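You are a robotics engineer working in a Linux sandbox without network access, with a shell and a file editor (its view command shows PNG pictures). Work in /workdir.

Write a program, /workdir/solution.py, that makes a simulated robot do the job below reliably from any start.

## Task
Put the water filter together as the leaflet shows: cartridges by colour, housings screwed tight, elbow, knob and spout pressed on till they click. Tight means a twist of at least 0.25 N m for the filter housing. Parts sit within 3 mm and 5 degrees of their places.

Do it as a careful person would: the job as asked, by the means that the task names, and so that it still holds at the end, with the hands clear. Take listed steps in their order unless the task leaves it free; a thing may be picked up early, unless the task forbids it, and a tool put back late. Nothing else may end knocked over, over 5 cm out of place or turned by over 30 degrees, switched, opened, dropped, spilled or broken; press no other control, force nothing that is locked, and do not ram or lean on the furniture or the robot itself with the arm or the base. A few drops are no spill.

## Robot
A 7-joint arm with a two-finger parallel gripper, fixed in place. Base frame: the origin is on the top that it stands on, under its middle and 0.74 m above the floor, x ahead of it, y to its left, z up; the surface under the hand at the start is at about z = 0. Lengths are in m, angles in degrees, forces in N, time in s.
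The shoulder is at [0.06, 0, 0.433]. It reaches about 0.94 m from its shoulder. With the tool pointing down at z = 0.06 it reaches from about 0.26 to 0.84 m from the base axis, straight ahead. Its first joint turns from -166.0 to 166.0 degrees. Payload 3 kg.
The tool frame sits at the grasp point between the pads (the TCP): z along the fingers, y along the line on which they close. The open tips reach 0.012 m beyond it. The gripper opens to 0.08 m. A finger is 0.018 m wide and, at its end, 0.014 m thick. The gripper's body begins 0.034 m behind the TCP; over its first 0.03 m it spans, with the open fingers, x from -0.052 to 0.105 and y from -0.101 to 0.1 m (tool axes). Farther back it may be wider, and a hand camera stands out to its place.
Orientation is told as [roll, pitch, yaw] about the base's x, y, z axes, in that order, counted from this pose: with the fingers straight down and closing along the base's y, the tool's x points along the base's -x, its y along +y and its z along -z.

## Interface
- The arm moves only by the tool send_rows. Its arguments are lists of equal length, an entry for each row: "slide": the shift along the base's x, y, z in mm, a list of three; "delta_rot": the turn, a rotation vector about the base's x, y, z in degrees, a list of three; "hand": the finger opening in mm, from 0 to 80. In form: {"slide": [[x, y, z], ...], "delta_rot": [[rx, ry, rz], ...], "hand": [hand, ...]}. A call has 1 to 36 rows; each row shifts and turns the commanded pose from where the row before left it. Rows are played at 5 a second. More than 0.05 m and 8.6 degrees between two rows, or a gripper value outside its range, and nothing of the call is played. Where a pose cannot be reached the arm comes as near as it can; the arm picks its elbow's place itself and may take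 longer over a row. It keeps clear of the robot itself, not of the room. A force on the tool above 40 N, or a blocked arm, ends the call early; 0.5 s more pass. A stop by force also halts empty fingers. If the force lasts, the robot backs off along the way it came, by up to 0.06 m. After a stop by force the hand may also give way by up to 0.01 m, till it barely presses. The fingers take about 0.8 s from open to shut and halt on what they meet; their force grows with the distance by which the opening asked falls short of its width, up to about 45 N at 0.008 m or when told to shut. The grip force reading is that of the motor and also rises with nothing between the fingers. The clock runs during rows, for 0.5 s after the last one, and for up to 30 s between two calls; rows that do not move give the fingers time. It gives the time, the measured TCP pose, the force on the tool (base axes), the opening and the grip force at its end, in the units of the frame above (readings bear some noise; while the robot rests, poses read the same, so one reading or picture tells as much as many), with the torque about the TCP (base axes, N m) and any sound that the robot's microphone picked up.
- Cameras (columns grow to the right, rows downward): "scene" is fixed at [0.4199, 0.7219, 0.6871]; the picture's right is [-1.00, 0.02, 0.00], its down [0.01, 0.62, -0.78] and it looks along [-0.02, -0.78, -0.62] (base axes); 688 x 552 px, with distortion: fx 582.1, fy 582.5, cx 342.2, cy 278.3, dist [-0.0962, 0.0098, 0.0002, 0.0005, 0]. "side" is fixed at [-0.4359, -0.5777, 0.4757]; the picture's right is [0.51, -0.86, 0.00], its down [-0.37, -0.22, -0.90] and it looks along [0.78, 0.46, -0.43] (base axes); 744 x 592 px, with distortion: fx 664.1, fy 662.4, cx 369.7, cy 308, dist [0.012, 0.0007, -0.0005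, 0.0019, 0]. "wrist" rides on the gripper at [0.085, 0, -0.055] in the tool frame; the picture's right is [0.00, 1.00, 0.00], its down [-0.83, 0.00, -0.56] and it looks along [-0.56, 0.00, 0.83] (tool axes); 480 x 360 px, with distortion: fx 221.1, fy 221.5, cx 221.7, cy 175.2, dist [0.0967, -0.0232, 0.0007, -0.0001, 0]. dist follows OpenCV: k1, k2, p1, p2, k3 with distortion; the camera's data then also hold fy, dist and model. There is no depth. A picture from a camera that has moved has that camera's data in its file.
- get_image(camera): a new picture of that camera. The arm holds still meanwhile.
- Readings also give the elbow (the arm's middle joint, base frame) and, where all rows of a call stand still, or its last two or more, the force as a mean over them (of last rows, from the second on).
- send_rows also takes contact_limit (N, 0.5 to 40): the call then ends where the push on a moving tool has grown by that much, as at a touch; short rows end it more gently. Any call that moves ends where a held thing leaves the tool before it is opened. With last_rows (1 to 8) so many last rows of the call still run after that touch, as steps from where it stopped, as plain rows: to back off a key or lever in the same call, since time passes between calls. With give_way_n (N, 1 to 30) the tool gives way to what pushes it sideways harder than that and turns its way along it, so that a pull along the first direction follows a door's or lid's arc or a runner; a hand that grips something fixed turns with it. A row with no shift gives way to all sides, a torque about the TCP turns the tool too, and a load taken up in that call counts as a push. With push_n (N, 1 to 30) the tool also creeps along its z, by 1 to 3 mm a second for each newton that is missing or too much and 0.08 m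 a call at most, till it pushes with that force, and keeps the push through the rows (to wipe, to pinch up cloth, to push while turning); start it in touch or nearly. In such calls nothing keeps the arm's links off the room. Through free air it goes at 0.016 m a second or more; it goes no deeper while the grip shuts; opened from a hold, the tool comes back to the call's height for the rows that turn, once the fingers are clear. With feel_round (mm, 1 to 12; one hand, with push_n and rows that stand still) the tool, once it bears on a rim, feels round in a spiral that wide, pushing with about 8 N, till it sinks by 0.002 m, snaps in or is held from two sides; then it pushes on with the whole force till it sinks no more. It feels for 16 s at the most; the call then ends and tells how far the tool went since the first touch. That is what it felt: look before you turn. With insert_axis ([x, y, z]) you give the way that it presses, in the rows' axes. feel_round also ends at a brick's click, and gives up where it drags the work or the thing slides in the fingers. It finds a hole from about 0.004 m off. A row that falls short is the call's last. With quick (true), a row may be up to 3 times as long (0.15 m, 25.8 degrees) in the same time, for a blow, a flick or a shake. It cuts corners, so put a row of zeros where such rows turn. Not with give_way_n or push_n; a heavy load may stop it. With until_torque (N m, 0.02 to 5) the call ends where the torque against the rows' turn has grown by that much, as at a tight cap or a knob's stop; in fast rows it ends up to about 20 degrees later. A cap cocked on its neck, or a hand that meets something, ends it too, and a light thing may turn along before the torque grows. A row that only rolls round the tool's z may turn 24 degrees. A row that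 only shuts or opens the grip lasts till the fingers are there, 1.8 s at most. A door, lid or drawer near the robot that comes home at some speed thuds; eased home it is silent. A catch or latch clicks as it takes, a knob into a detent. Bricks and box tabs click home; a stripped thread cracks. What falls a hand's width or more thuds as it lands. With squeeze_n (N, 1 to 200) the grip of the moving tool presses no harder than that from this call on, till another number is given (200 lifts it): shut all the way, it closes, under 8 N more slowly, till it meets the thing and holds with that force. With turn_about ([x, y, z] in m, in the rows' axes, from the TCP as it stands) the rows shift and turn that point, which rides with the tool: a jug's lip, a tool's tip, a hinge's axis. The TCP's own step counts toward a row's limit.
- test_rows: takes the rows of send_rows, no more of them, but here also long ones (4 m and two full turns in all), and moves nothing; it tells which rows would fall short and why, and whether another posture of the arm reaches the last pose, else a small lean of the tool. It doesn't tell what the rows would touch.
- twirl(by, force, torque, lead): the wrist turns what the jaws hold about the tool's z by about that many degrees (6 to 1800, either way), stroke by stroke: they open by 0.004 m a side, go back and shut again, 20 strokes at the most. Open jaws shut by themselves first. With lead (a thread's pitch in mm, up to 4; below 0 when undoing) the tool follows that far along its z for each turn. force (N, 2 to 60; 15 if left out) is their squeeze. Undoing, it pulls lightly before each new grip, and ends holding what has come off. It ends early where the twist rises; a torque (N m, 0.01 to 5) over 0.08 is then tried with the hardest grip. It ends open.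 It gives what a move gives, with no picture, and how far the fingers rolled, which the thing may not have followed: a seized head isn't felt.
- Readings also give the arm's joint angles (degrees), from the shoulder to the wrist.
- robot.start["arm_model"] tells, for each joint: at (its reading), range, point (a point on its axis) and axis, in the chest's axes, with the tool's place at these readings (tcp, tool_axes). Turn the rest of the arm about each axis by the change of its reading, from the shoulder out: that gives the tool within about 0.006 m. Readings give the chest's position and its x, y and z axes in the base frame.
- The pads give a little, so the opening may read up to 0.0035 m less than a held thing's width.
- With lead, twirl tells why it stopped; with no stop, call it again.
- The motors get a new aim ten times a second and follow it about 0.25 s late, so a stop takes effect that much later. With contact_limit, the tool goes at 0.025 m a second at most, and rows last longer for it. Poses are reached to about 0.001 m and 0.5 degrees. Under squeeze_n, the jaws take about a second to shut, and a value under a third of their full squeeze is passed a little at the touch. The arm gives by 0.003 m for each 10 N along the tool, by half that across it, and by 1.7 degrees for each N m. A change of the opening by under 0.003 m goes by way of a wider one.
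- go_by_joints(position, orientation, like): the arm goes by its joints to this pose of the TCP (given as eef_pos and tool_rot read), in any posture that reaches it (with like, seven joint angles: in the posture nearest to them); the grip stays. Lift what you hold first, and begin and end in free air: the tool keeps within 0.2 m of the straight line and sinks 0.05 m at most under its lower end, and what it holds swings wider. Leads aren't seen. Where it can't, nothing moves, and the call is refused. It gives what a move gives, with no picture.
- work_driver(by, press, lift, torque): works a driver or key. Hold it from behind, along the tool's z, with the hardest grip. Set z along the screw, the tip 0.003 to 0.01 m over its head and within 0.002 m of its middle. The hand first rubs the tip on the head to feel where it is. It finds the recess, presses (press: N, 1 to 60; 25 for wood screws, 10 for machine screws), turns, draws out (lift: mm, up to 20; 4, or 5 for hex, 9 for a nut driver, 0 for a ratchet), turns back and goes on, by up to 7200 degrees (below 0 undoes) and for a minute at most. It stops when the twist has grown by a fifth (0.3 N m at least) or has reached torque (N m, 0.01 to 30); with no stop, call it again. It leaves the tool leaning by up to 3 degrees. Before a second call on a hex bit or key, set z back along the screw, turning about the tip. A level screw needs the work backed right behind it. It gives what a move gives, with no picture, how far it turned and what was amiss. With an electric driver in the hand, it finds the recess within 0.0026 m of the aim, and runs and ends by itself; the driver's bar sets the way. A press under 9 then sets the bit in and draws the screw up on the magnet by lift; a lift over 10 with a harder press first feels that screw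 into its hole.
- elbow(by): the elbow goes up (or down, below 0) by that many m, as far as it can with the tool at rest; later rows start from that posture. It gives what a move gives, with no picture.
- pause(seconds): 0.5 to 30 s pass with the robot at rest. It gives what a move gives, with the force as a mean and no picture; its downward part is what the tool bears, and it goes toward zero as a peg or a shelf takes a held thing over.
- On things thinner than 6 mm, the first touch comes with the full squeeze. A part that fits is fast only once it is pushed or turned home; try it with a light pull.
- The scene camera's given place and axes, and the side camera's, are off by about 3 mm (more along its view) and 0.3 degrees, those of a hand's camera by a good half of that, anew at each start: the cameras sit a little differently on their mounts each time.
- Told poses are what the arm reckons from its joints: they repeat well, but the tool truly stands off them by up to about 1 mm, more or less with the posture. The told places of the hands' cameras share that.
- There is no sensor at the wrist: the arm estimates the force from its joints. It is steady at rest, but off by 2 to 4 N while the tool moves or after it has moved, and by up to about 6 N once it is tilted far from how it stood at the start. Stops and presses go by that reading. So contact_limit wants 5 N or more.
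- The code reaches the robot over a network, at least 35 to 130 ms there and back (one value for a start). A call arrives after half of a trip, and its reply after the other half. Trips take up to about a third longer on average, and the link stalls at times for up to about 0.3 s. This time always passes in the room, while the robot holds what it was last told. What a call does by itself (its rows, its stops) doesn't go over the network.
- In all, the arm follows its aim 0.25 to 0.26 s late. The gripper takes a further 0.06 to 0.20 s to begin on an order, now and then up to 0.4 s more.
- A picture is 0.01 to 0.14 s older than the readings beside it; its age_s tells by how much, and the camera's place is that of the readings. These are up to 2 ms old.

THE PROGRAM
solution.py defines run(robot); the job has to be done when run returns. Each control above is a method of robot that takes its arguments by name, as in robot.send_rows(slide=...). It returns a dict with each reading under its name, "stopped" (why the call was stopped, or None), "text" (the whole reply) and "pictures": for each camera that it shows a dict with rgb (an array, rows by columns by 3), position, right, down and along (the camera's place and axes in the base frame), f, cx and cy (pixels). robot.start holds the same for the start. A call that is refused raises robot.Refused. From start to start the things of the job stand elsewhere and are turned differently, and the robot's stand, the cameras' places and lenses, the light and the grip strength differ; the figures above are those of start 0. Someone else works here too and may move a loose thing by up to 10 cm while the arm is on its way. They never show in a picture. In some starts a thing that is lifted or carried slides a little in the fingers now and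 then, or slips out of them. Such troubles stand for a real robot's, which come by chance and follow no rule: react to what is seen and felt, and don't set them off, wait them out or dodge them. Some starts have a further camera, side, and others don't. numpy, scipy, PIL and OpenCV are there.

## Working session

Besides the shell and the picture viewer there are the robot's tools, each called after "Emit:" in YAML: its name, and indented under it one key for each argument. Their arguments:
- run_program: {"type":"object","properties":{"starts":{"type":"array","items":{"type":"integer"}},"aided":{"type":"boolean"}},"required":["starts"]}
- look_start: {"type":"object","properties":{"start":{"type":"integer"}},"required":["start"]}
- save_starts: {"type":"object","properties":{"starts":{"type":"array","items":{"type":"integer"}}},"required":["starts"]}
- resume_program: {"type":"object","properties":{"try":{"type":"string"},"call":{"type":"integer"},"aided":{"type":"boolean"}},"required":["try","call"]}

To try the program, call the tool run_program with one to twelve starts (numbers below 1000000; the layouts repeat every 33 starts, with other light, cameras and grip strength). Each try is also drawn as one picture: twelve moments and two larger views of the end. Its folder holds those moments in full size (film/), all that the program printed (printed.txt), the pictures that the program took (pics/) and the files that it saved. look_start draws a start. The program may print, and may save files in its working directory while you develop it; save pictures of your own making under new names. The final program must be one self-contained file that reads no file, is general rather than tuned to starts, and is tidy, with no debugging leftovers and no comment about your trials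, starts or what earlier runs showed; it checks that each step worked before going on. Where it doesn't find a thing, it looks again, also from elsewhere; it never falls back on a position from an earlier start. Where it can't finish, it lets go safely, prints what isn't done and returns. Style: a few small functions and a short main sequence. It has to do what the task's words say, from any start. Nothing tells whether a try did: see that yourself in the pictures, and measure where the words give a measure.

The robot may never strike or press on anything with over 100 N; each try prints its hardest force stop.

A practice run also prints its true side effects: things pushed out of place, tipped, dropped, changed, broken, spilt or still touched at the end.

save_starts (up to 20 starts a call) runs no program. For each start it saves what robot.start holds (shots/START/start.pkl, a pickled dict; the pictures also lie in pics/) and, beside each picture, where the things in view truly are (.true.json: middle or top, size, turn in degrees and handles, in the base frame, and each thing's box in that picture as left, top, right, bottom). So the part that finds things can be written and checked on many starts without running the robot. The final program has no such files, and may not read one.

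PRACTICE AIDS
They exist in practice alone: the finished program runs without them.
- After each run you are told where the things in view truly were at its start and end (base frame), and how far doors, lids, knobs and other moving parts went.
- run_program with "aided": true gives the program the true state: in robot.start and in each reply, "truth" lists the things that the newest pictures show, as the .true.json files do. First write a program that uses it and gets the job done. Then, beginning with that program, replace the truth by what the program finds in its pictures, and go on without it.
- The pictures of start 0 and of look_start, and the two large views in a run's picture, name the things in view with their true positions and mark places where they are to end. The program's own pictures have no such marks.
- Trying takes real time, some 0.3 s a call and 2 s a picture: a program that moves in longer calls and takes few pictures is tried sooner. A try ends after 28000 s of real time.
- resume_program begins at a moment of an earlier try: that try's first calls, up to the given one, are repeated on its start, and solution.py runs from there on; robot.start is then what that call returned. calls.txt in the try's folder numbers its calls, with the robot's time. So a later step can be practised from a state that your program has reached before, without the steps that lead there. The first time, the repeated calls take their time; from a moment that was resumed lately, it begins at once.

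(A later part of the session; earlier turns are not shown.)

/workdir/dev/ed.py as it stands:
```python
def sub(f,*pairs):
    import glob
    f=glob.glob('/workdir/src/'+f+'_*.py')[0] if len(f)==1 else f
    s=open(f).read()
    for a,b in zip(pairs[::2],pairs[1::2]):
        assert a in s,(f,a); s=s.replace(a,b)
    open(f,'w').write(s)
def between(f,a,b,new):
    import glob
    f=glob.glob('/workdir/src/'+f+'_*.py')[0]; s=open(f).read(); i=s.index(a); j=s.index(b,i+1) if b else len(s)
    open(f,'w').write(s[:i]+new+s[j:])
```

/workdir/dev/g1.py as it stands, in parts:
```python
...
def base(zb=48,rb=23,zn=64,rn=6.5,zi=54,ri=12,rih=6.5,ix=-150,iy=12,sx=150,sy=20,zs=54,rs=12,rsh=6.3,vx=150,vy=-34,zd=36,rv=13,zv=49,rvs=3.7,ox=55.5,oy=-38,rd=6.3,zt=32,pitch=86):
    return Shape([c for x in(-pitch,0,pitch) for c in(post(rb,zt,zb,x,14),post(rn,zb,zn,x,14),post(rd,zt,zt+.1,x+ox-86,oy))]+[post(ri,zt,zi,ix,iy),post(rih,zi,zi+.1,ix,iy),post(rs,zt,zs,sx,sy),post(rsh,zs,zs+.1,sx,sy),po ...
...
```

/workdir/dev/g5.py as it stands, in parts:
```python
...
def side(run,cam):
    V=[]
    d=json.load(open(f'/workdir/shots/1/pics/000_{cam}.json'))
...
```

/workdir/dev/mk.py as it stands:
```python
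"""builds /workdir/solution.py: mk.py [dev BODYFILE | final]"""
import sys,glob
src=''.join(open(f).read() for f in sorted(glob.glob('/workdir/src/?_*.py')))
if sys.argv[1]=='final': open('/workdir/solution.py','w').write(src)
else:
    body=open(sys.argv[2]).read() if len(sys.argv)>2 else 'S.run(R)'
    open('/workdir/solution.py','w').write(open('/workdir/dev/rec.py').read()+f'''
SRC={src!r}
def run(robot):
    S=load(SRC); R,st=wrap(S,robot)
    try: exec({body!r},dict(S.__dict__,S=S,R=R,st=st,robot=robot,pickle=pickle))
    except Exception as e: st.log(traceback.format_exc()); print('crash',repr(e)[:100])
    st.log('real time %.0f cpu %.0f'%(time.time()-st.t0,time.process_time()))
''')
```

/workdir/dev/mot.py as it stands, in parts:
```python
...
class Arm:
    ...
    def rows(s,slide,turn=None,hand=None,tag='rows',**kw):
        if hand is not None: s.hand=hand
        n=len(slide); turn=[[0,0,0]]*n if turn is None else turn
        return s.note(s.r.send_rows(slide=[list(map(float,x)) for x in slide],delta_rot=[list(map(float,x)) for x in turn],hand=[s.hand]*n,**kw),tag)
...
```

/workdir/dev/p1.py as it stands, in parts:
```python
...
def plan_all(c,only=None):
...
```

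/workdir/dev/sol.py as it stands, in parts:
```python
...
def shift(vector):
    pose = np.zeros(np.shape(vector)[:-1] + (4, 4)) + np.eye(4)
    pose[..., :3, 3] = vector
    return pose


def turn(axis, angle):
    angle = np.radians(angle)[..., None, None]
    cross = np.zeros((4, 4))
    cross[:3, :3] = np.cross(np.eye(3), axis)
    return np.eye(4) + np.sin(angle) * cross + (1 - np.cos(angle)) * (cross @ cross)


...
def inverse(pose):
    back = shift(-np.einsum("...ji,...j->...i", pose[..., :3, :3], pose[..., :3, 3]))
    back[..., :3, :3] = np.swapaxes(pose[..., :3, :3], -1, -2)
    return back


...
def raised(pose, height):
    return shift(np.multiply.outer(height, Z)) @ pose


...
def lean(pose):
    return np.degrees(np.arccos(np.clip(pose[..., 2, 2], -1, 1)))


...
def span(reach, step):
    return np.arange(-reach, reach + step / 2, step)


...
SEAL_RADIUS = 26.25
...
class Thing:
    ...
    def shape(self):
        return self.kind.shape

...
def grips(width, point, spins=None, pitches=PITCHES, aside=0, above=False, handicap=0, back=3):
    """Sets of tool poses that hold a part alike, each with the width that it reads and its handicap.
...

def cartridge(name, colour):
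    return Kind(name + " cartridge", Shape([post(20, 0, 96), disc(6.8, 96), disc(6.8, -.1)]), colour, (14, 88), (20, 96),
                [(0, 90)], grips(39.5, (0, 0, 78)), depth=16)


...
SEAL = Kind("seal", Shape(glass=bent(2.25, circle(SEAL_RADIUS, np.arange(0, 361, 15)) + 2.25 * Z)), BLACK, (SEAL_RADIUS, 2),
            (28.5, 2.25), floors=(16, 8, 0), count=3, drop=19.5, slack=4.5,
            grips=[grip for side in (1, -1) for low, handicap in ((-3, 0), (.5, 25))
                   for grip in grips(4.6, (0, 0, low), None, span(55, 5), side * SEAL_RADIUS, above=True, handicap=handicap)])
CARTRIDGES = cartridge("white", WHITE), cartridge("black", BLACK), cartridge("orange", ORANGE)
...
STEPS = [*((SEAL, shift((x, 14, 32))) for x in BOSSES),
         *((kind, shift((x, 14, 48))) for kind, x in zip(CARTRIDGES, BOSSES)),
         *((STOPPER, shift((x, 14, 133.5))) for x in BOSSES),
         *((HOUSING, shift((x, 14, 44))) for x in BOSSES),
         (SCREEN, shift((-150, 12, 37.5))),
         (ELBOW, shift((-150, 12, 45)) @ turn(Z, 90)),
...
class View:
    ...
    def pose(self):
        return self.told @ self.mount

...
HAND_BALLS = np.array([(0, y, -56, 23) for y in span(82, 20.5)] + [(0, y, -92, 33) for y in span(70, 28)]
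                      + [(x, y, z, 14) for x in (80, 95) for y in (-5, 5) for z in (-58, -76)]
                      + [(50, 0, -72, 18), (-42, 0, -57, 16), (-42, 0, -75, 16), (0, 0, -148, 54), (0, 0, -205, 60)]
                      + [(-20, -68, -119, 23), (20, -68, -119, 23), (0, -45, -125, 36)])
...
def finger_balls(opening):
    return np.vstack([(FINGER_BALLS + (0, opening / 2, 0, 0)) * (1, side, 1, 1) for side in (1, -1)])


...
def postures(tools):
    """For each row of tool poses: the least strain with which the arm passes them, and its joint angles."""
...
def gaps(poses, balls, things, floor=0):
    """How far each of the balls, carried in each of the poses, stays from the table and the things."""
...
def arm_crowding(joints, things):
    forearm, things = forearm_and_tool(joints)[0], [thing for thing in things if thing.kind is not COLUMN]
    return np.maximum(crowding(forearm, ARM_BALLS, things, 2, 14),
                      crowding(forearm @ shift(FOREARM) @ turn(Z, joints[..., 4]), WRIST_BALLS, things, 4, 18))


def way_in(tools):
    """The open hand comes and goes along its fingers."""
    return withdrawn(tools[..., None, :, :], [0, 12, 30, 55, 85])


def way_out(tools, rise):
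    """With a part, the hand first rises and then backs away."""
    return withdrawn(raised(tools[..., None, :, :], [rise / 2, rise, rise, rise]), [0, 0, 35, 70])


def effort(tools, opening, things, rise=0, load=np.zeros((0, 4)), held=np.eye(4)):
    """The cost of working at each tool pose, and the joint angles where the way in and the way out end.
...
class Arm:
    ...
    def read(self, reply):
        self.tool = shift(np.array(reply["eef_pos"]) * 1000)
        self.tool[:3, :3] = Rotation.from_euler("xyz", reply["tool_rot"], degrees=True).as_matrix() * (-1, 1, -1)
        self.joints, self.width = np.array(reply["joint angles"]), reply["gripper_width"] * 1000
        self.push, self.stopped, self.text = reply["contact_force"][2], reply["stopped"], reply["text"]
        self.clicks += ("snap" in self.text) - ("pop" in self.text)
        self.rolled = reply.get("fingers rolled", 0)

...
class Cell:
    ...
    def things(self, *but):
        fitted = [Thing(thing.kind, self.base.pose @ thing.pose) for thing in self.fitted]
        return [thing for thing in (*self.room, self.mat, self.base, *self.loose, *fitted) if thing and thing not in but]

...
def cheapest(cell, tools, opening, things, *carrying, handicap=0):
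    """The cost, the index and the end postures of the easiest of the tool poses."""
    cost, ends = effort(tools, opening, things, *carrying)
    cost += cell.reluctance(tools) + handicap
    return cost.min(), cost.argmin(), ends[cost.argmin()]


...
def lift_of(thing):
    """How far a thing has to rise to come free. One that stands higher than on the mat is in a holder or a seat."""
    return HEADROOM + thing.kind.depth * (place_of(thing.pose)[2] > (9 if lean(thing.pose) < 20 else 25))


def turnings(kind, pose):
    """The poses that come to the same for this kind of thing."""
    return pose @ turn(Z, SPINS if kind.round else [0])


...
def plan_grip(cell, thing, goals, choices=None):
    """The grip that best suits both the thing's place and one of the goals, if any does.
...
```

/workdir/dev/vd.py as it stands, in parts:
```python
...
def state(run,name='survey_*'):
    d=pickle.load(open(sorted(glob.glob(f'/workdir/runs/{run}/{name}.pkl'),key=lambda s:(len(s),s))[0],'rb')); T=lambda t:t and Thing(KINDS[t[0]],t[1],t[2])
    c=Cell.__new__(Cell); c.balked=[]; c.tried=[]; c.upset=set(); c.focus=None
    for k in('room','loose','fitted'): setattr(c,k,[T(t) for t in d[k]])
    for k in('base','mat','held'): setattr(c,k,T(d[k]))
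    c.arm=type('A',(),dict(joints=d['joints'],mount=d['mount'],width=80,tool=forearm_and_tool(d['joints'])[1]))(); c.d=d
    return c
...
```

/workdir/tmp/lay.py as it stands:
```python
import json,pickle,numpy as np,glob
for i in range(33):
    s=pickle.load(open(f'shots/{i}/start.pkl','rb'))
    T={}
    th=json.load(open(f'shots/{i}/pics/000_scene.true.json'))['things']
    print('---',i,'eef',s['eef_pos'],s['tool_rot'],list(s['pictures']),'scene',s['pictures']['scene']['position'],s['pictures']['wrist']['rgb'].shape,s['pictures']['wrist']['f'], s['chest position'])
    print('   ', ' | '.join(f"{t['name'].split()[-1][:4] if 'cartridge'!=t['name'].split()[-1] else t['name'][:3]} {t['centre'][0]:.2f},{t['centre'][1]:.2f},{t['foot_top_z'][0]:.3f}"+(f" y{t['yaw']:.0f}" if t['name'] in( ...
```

```bash
cd /workdir/dev; cat > q57.py <<'E'
from vd import *
c=state('029_start168','fit_01'); c.fitted=[]
seal=Thing(SEAL,shift((175,-2,16))); c.loose.append(seal)
goals=turnings(SEAL,raised(c.base.pose@STEPS[0][1],SEAL.drop))
others=c.things(seal)
for p in ((175,-2,16),(173,-2,16)):
  seal.pose=shift(p); rows=[]
  for poses,w,h in SEAL.grips:
    T=seal.pose@poses
    cost,_=effort(T,w+11,others,12,SEAL.shape.balls,inverse(poses)); k=cost.argmin()
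    if cost[k]<108:
        g=cheapest(c,goals@poses[k],w+SEAL.slack,others,12,SEAL.shape.balls,inverse(poses[k]))[0]
        come,leave=way_in(T[k]),way_out(T[k],12)
        f=min((gaps(come,finger_balls(w+11),[o]).min().round(1),o.kind.name) for o in others); hd=min((gaps(np.concatenate([come,leave]),HAND_BALLS,[o]).min().round(1),o.kind.name) for o in others)
        st,j=postures(np.stack([come[-1],leave[-1],T[k]])[None])
        rows.append((round(cost[k]+h+g,1),round(cost[k],1),h,round(g,1),'tilt %.0f'%(180-lean(T[k])),f,hd,st.round(1),arm_crowding(np.nan_to_num(j),others).max().round(1)))
  print(p)
  for r in sorted(rows,key=lambda r:r[0])[:6]: print(r)
E
OMP_NUM_THREADS=1 timeout 200 python3 q57.py | sed 's/np.float64//g'; grep -a -A14 "313.2 >> pick\|291.4 >> plan_grip" ../runs/029_start168/log.txt | head -16 | cut -c1-170
```

```text
(175, -2, 16)
((55.0), (24.5), 25, (5.5), 'tilt 45', ((0.7), 'mat'), ((1.3), 'stand'), array([0.4]), (0.1))
((63.3), (30.0), 25, (8.2), 'tilt 50', ((0.7), 'mat'), ((0.7), 'seal'), array([0.2]), (0.1))
((104.7), (100.0), 0, (4.7), 'tilt 40', ((-30.8), 'stand'), ((-121.4), 'robot'), array([200.4]), (154.2))
((106.2), (100.0), 0, (6.2), 'tilt 45', ((-31.4), 'stand'), ((-116.7), 'robot'), array([103.6]), (154.5))
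((106.5), (100.0), 0, (6.5), 'tilt 45', ((-31.4), 'stand'), ((-113.3), 'robot'), array([103.4]), (115.8))
((107.7), (100.0), 0, (7.7), 'tilt 40', ((-30.8), 'stand'), ((-118.1), 'robot'), array([200.4]), (153.6))
(173, -2, 16)
((104.7), (100.0), 0, (4.7), 'tilt 40', ((-30.8), 'stand'), ((-120.9), 'robot'), array([200.4]), (154.2))
((106.2), (100.0), 0, (6.2), 'tilt 45', ((-31.4), 'stand'), ((-115.5), 'robot'), array([103.5]), (154.5))
((106.5), (100.0), 0, (6.5), 'tilt 45', ((-31.4), 'stand'), ((-112.2), 'robot'), array([103.4]), (115.8))
((107.7), (100.0), 0, (7.7), 'tilt 40', ((-30.8), 'stand'), ((-117.6), 'robot'), array([200.3]), (153.6))
((113.8), (107.5), 0, (6.2), 'tilt 45', ((2.7), 'mat'), ((-5.2), 'spout'), array([0.3]), (0.1))
((114.6), (106.6), 0, (8.0), 'tilt 50', ((5.2), 'mat'), ((-5.5), 'robot'), array([0.1]), (0.2))
 291.4 >> plan_grip  <seal 179.1 -2.1 16.0 lean 0.0 yaw 2.5 L0.49>  -> 15.0 -21.7 15.8 lean 45.0 yaw 30.0 4.60 29.9 24.6 -14.0 160.1 -10.3 39.8 -7.0 (3s)
 296.2 #171 send 0.0 0.0 0.0 n1 | p 269.7 -162.0 211.4 r 0 -18 120 F 0 0 4 w 16.1
 299.8 #172 go_b dq 0 | p 390.9 -255.7 493.9 r 0 -0 131 F -1 0 1 w 16.1
 302.5 #173 go_b dq 1 | p 399.7 -75.4 312.6 r 22 3 81 F -0 1 2 w 16.1
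 305.1 #174 go_b dq 14 | p 269.8 31.1 195.1 r 2 45 32 F -0 0 2 w 16.1
 306.5 #175 go_b dq 1 | p 246.3 9.1 92.0 r 0 45 32 F -3 2 4 w 16.1
 306.5 #177 view 58
 307.8 #178 send -35.3 -22.3 -42.5 n3 | p 210.2 -13.1 48.7 r -0 45 33 F -2 1 3 w 16.1
 307.8 #179 view 59
 309.8 #180 send -14.1 -9.6 -16.9 n7 | p 196.3 -23.1 32.1 r -0 45 32 F 0 2 3 w 16.1
 310.7 #181 send 0.0 0.0 0.0 n1 | p 196.4 -23.0 32.2 r -0 45 32 F -0 3 4 w 3.3
 311.4 #182 send 0.0 0.0 12.0 n1 | p 196.2 -23.1 44.6 r -0 45 32 F -1 2 -0 w 3.3
 313.2 #183 send 41.9 26.6 49.2 n6 | p 237.8 3.7 93.8 r -0 45 32 F -2 0 2 w 3.3
 313.2 >> pick  <seal 180.2 -1.7 16.0 lean 0.0 yaw 2.5 L0.49> 15.0 -21.7 15.8 lean 45.0 yaw 30.0 4.60 29.9 24.6 -14.0 160.1 -10.3 39.8 -7.0  ->  (2s)
 316.0 #184 go_b dq 1 | p 313.9 199.8 125.9 r -6 42 26 F -2 2 1 w 3.3
 317.5 #185 go_b dq 2 | p 222.1 437.7 221.4 r 4 45 33 F -2 2 2 w 3.3
```

```bash
cd /workdir/dev; cat > q58.py <<'E'
from vd import *
import sol,time
c=state('029_start168','fit_01'); c.fitted=[]; c.loose=[t for t in c.loose if t.kind is not SEAL]
seal=Thing(SEAL,shift((175,-2,16))); c.loose.append(seal)
goals=turnings(SEAL,raised(c.base.pose@STEPS[2][1],SEAL.drop))
fine=[(turn(Z,d)@p,w,h) for d in (3.3,6.7,0) for side in (1,-1) for p,w,h in grips(4.6,(0,0,.5),None,[s*a for a in np.arange(37.5,58,2.5) for s in (1,-1)],side*SEAL_RADIUS,above=True,handicap=25)]
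import sys
G=SEAL.grips if sys.argv[1]=='a' else fine
dice=np.random.default_rng(0)
for x in (169,171,173,175,177):
    out=[]
    for k in range(3):
        seal.pose=shift((x,-2+dice.normal(0,1.5),16))@turn(Z,dice.uniform(0,10)); t=time.process_time()
        p=plan_grip(c,seal,goals,G); out.append(p and round(180-lean(p[0])))
    print(sys.argv[1],x,out,'%.0fs'%(time.process_time()-t),flush=True)
E
(OMP_NUM_THREADS=1 timeout 100 python3 q58.py a &  OMP_NUM_THREADS=1 timeout 100 python3 q58.py b; wait)
```

```text
b 169 [50, 50, 50] 2s
a 169 [50, None, None] 3s
b 171 [50, 50, 50] 3s
a 171 [50, 50, None] 3s
b 173 [48, 50, 48] 3s
a 173 [50, None, None] 3s
b 175 [48, 48, 50] 2s
a 175 [30, 50, 30] 3s
b 177 [48, 48, 48] 3s
a 177 [30, 50, 30] 3s
```

```bash
cd /workdir/dev; python3 - <<'E'
from ed import *
sub('b','''def cartridge(name, colour):''','''def seal_grips(low, handicap, fineness=1):
    """Grips across a seal's wall, from either side. Finer steps find the narrow ways to one that lies in a tight spot."""
    return [(turn(Z, spin) @ poses, width, handicap) for side, spin in product((1, -1), np.arange(fineness) * 10 / fineness)
            for poses, width, _ in grips(4.6, (0, 0, low), None, span(55, 5 / fineness), side * SEAL_RADIUS, above=True)]


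def cartridge(name, colour):''',
'''            grips=[grip for side in (1, -1) for low, handicap in ((-3, 0), (.5, 25))
                   for grip in grips(4.6, (0, 0, low), None, span(55, 5), side * SEAL_RADIUS, above=True, handicap=handicap)])''',
'''            grips=seal_grips(-3, 0) + seal_grips(.5, 25) + seal_grips(.5, 40, 3))''')
E
cat > q59.py <<'E'
# plan costs along the whole job for recorded surveys
from p1 import *
import p1
pg=sol.plan_grip; notes=[]
def plan_grip2(cell,thing,goals,choices=None):
    p=pg(cell,thing,goals,choices)
    if p:
        k=thing.kind; th=cell.things(thing)
        a=effort((thing.pose@p[0])[None],p[1]+11,th,lift_of(thing),k.shape.balls,inverse(p[0])[None])[0][0]
        b=cheapest(cell,goals@p[0],p[1]+k.slack,th,k.depth+12,k.shape.balls,inverse(p[0]))[0]
        if max(a,b)>13: notes.append('%s(%.0f,%.0f) %.0f/%.0f'%(k.name,*thing.pose[:2,3],a,b))
    elif choices is None: notes.append('none:%s(%.0f,%.0f)'%(thing.kind.name,*thing.pose[:2,3]))
    return p
sol.plan_grip=plan_grip2; p1.plan_grip=plan_grip2
for run in sys.argv[1:]:
    notes.clear()
    try: r=plan_all(state(run))
    except Exception as e: r=repr(e)
    print(run,int(run.split('start')[1])%33,r,'##',' ; '.join(dict.fromkeys(notes)),flush=True)
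E
OMP_NUM_THREADS=1 timeout 100 python3 q58.py a; cd ../runs; R=$(ls -d 029_* 027_* 026_* 025_start{104,108} ; ls -d 02[3-6]_start* | while read d; do s=${d##*start}; l=$((s%33)); [ $l -ge 6 -a $l -le 8 ] && echo $d; done); echo $R | tr ' ' '\n' | awk -F start '{l=$2%33; if(!(l in s)){s[l]=1; print}}' > /workdir/tmp/runs33.txt; wc -l /workdir/tmp/runs33.txt; cd ../dev; (OMP_NUM_THREADS=1 timeout 540 python3 q59.py $(awk 'NR%2==0' ../tmp/runs33.txt) > ../tmp/scan0.txt 2>&1 & sleep 2; OMP_NUM_THREADS=1 timeout 540 python3 q59.py $(awk 'NR%2==1' ../tmp/runs33.txt) > ../tmp/scan1.txt 2>&1 &) ; sleep 1
```

```text
a 169 [50, 50, 50] 16s
a 171 [50, 50, 50] 16s
33 /workdir/tmp/runs33.txt
```

```bash
cd /workdir; python3 dev/mk.py final; python3 -m pyflakes solution.py 2>&1 | head; grep -n "#" solution.py | cut -c1-170; awk 'length>140' solution.py | wc -l; awk '{if(length>m)m=length} END{print m}' solution.py; sleep 400; cat tmp/scan0.txt tmp/scan1.txt | cut -c1-420
```

```text
python3.13: No module named pyflakes
18:POINT = np.zeros((1, 4))    # a ball (x, y, z, radius) of no size
25:# ---------------------------------------------------------------- geometry
202:# ------------------------------------------------------------------- parts
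204:# Colours as logarithms of red, green and blue, counted from the table's.
219:    patch: tuple = (0, 0)       # radius and height of a circle inside its colour
220:    ring: tuple = None          # radius and height of the rim it is spotted by
221:    tumbles: tuple = ()         # (roll, tip) of the ways it may lie on its side
223:    blot: tuple = None          # colour, radius and place of a spot that stands out more than its body
224:    halo: Shape = None          # a shell round a shiny thing, where there should be no edges
225:    floors: tuple = (0, 8)      # heights that it may rest on, the usual one first
226:    holders: tuple = ()         # where its foot is in the mat's holders
229:    depth: float = 0            # how far it slides into its seat
230:    drop: float = 0             # how far above its seat it is let go
231:    slack: float = 8            # how much wider the fingers open to let go
232:    play: float = 2.3           # how far off its seat it still slides in
327:# The leaflet's steps, each with the pose of its part on the base.
340:# ------------------------------------------------------------------ seeing
483:# ----------------------------------------------------------------- finding
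680:# ---------------------------------------------------------------- reaching
685:BLOCKED = 100       # costs from here on mean that it can't be done
687:# Balls (x, y, z, radius) that fill a finger, the rest of the hand, the forearm and its turning end.
829:# ------------------------------------------------------------------ moving
911:        self.base = self.mat = self.held = None     # the held thing's pose is told in the tool's frame
912:        self.loose, self.fitted = [], []            # the fitted things' poses are told in the base's frame
913:        self.focus = None                           # the thing being worked on, where it last stood
914:        self.surveyed, self.fence = False, None    # the fence's lines enclose all that was found
915:        self.tried, self.balked = [], []            # tool poses of this attempt at a step, and of its failed attempts
916:        self.taken, self.glimpses = None, []        # the held thing's pose when it was taken, and the views of it since
917:        self.upset = set()                          # kinds of which a part has fallen or was found lying
1016:# --------------------------------------------------------------- surveying
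1160:# ---------------------------------------------------------------- handling
1402:# ----------------------------------------------------------------- the job
1405:FAILURES = Trouble, ValueError, IndexError      # the last two come where the pictures leave nothing to compute with
6
158
025_start108 9 [-75. 135.   0.] lift 29 3s | moved black cartridge 337 lean 0 | moved white cartridge 185 lean 0 | bas@40 | base pitch 40 | r345 | sea@50 | moved elbow 186 lean 15 | elb@40 (43s) ## none:elbow(172,-271)
026_start136 4 r456 | sea@45 | sea@40 (31s) ## 
026_start139 7 [-45.  60.  45.] lift 39 13s | base pitch 10 | r373 (46s) ## 
026_start142 10 [-30.  45.  22.] lift 40 8s | moved stopper 349 lean 0 | base pitch 10 | r351 | sea@40 (44s) ## 
026_start144 12 [-45.  30.  38.] lift 30 17s | base pitch 10 | r349 | elb@50 (57s) ## 
026_start146 14 [ 15. -30.   0.] lift 40 1s | base pitch 10 | r346 | sea@40 | moved elbow 113 lean 15 | kno@50 (40s) ## none:elbow(319,-91)
027_start148 16 [-15.  30. -15.] lift 30 0s | base pitch 0 | r351 | cx1 | elb@50 (36s) ## 
027_start150 18 [-15.  60.   7.] lift 40 2s | base pitch 0 | r356 | scr@55 | elb@45 (37s) ## 
027_start152 20 [  75. -120.   23.] lift 30 3s | base pitch 30 | r347 | sea@40 | sea@40 (35s) ## seal(158,-150) 19/4
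025_start104 5 [-30.  15.   8.] lift 40 0s | base pitch 0 | r358 | sea@50 | moved elbow 534 lean 0 | kno@40 (37s) ## none:elbow(204,-53)
026_start135 3 [-105.  -30.   38.] lift 40 10s | moved housing 123 lean 0 | base pitch 20 | r358 | sea@45 | elb@55 (70s) ## seal(176,-2) 16/5
026_start138 6 r405 | elb@45 (34s) ## 
026_start140 8 [-30.  45.  30.] lift 40 5s | base pitch 10 | r353 | elb@45 (43s) ## 
026_start143 11 [-60.  45.  15.] lift 40 0s | base pitch 10 | r345 | sea@40 (36s) ## seal(176,-52) 18/4
026_start145 13 r365 | moved elbow 447 lean 0 (39s) ## none:elbow(-18,-173) ; elbow(356,-446) 2/15
027_start147 15 [-45. -45. -38.] lift 40 3s | base pitch 10 | r350 | sea@45 (40s) ## 
027_start149 17 [-0. 15.  7.] lift 40 1s | base pitch 0 | r347 (36s) ## 
027_start151 19 [-15.  60.  22.] lift 40 4s | base pitch 10 | r350 | sto@40 (37s) ## 
```

```bash
cd /workdir/dev; pkill -f q59.py; sleep 1; cat ../tmp/scan0.txt ../tmp/scan1.txt > ../tmp/scanA.txt; python3 - <<'E'
from ed import *
sub('g','self.fence = False, None    #','self.fence = False, None     #')
E
cut -d' ' -f1 ../tmp/scanA.txt > ../tmp/done.txt; REST=$(grep -vxFf ../tmp/done.txt ../tmp/runs33.txt); echo $REST; cd ..; python3 dev/mk.py final; cp solution.py tmp/final_0635.py; cp -r src src_backup_0635; python3 -c "import ast;ast.parse(open('solution.py').read())" && timeout 60 python3 -c "import solution; print(len(solution.SEAL.grips))"; rm -rf __pycache__; cd dev; (OMP_NUM_THREADS=1 nohup timeout 1500 python3 q59.py $REST > ../tmp/scanB.txt 2>&1 &)
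```

```text
027_start153 027_start155 027_start156 027_start157 027_start158 029_start159 029_start160 029_start161 029_start162 029_start163 029_start164 029_start165 029_start166 029_start167
494
```

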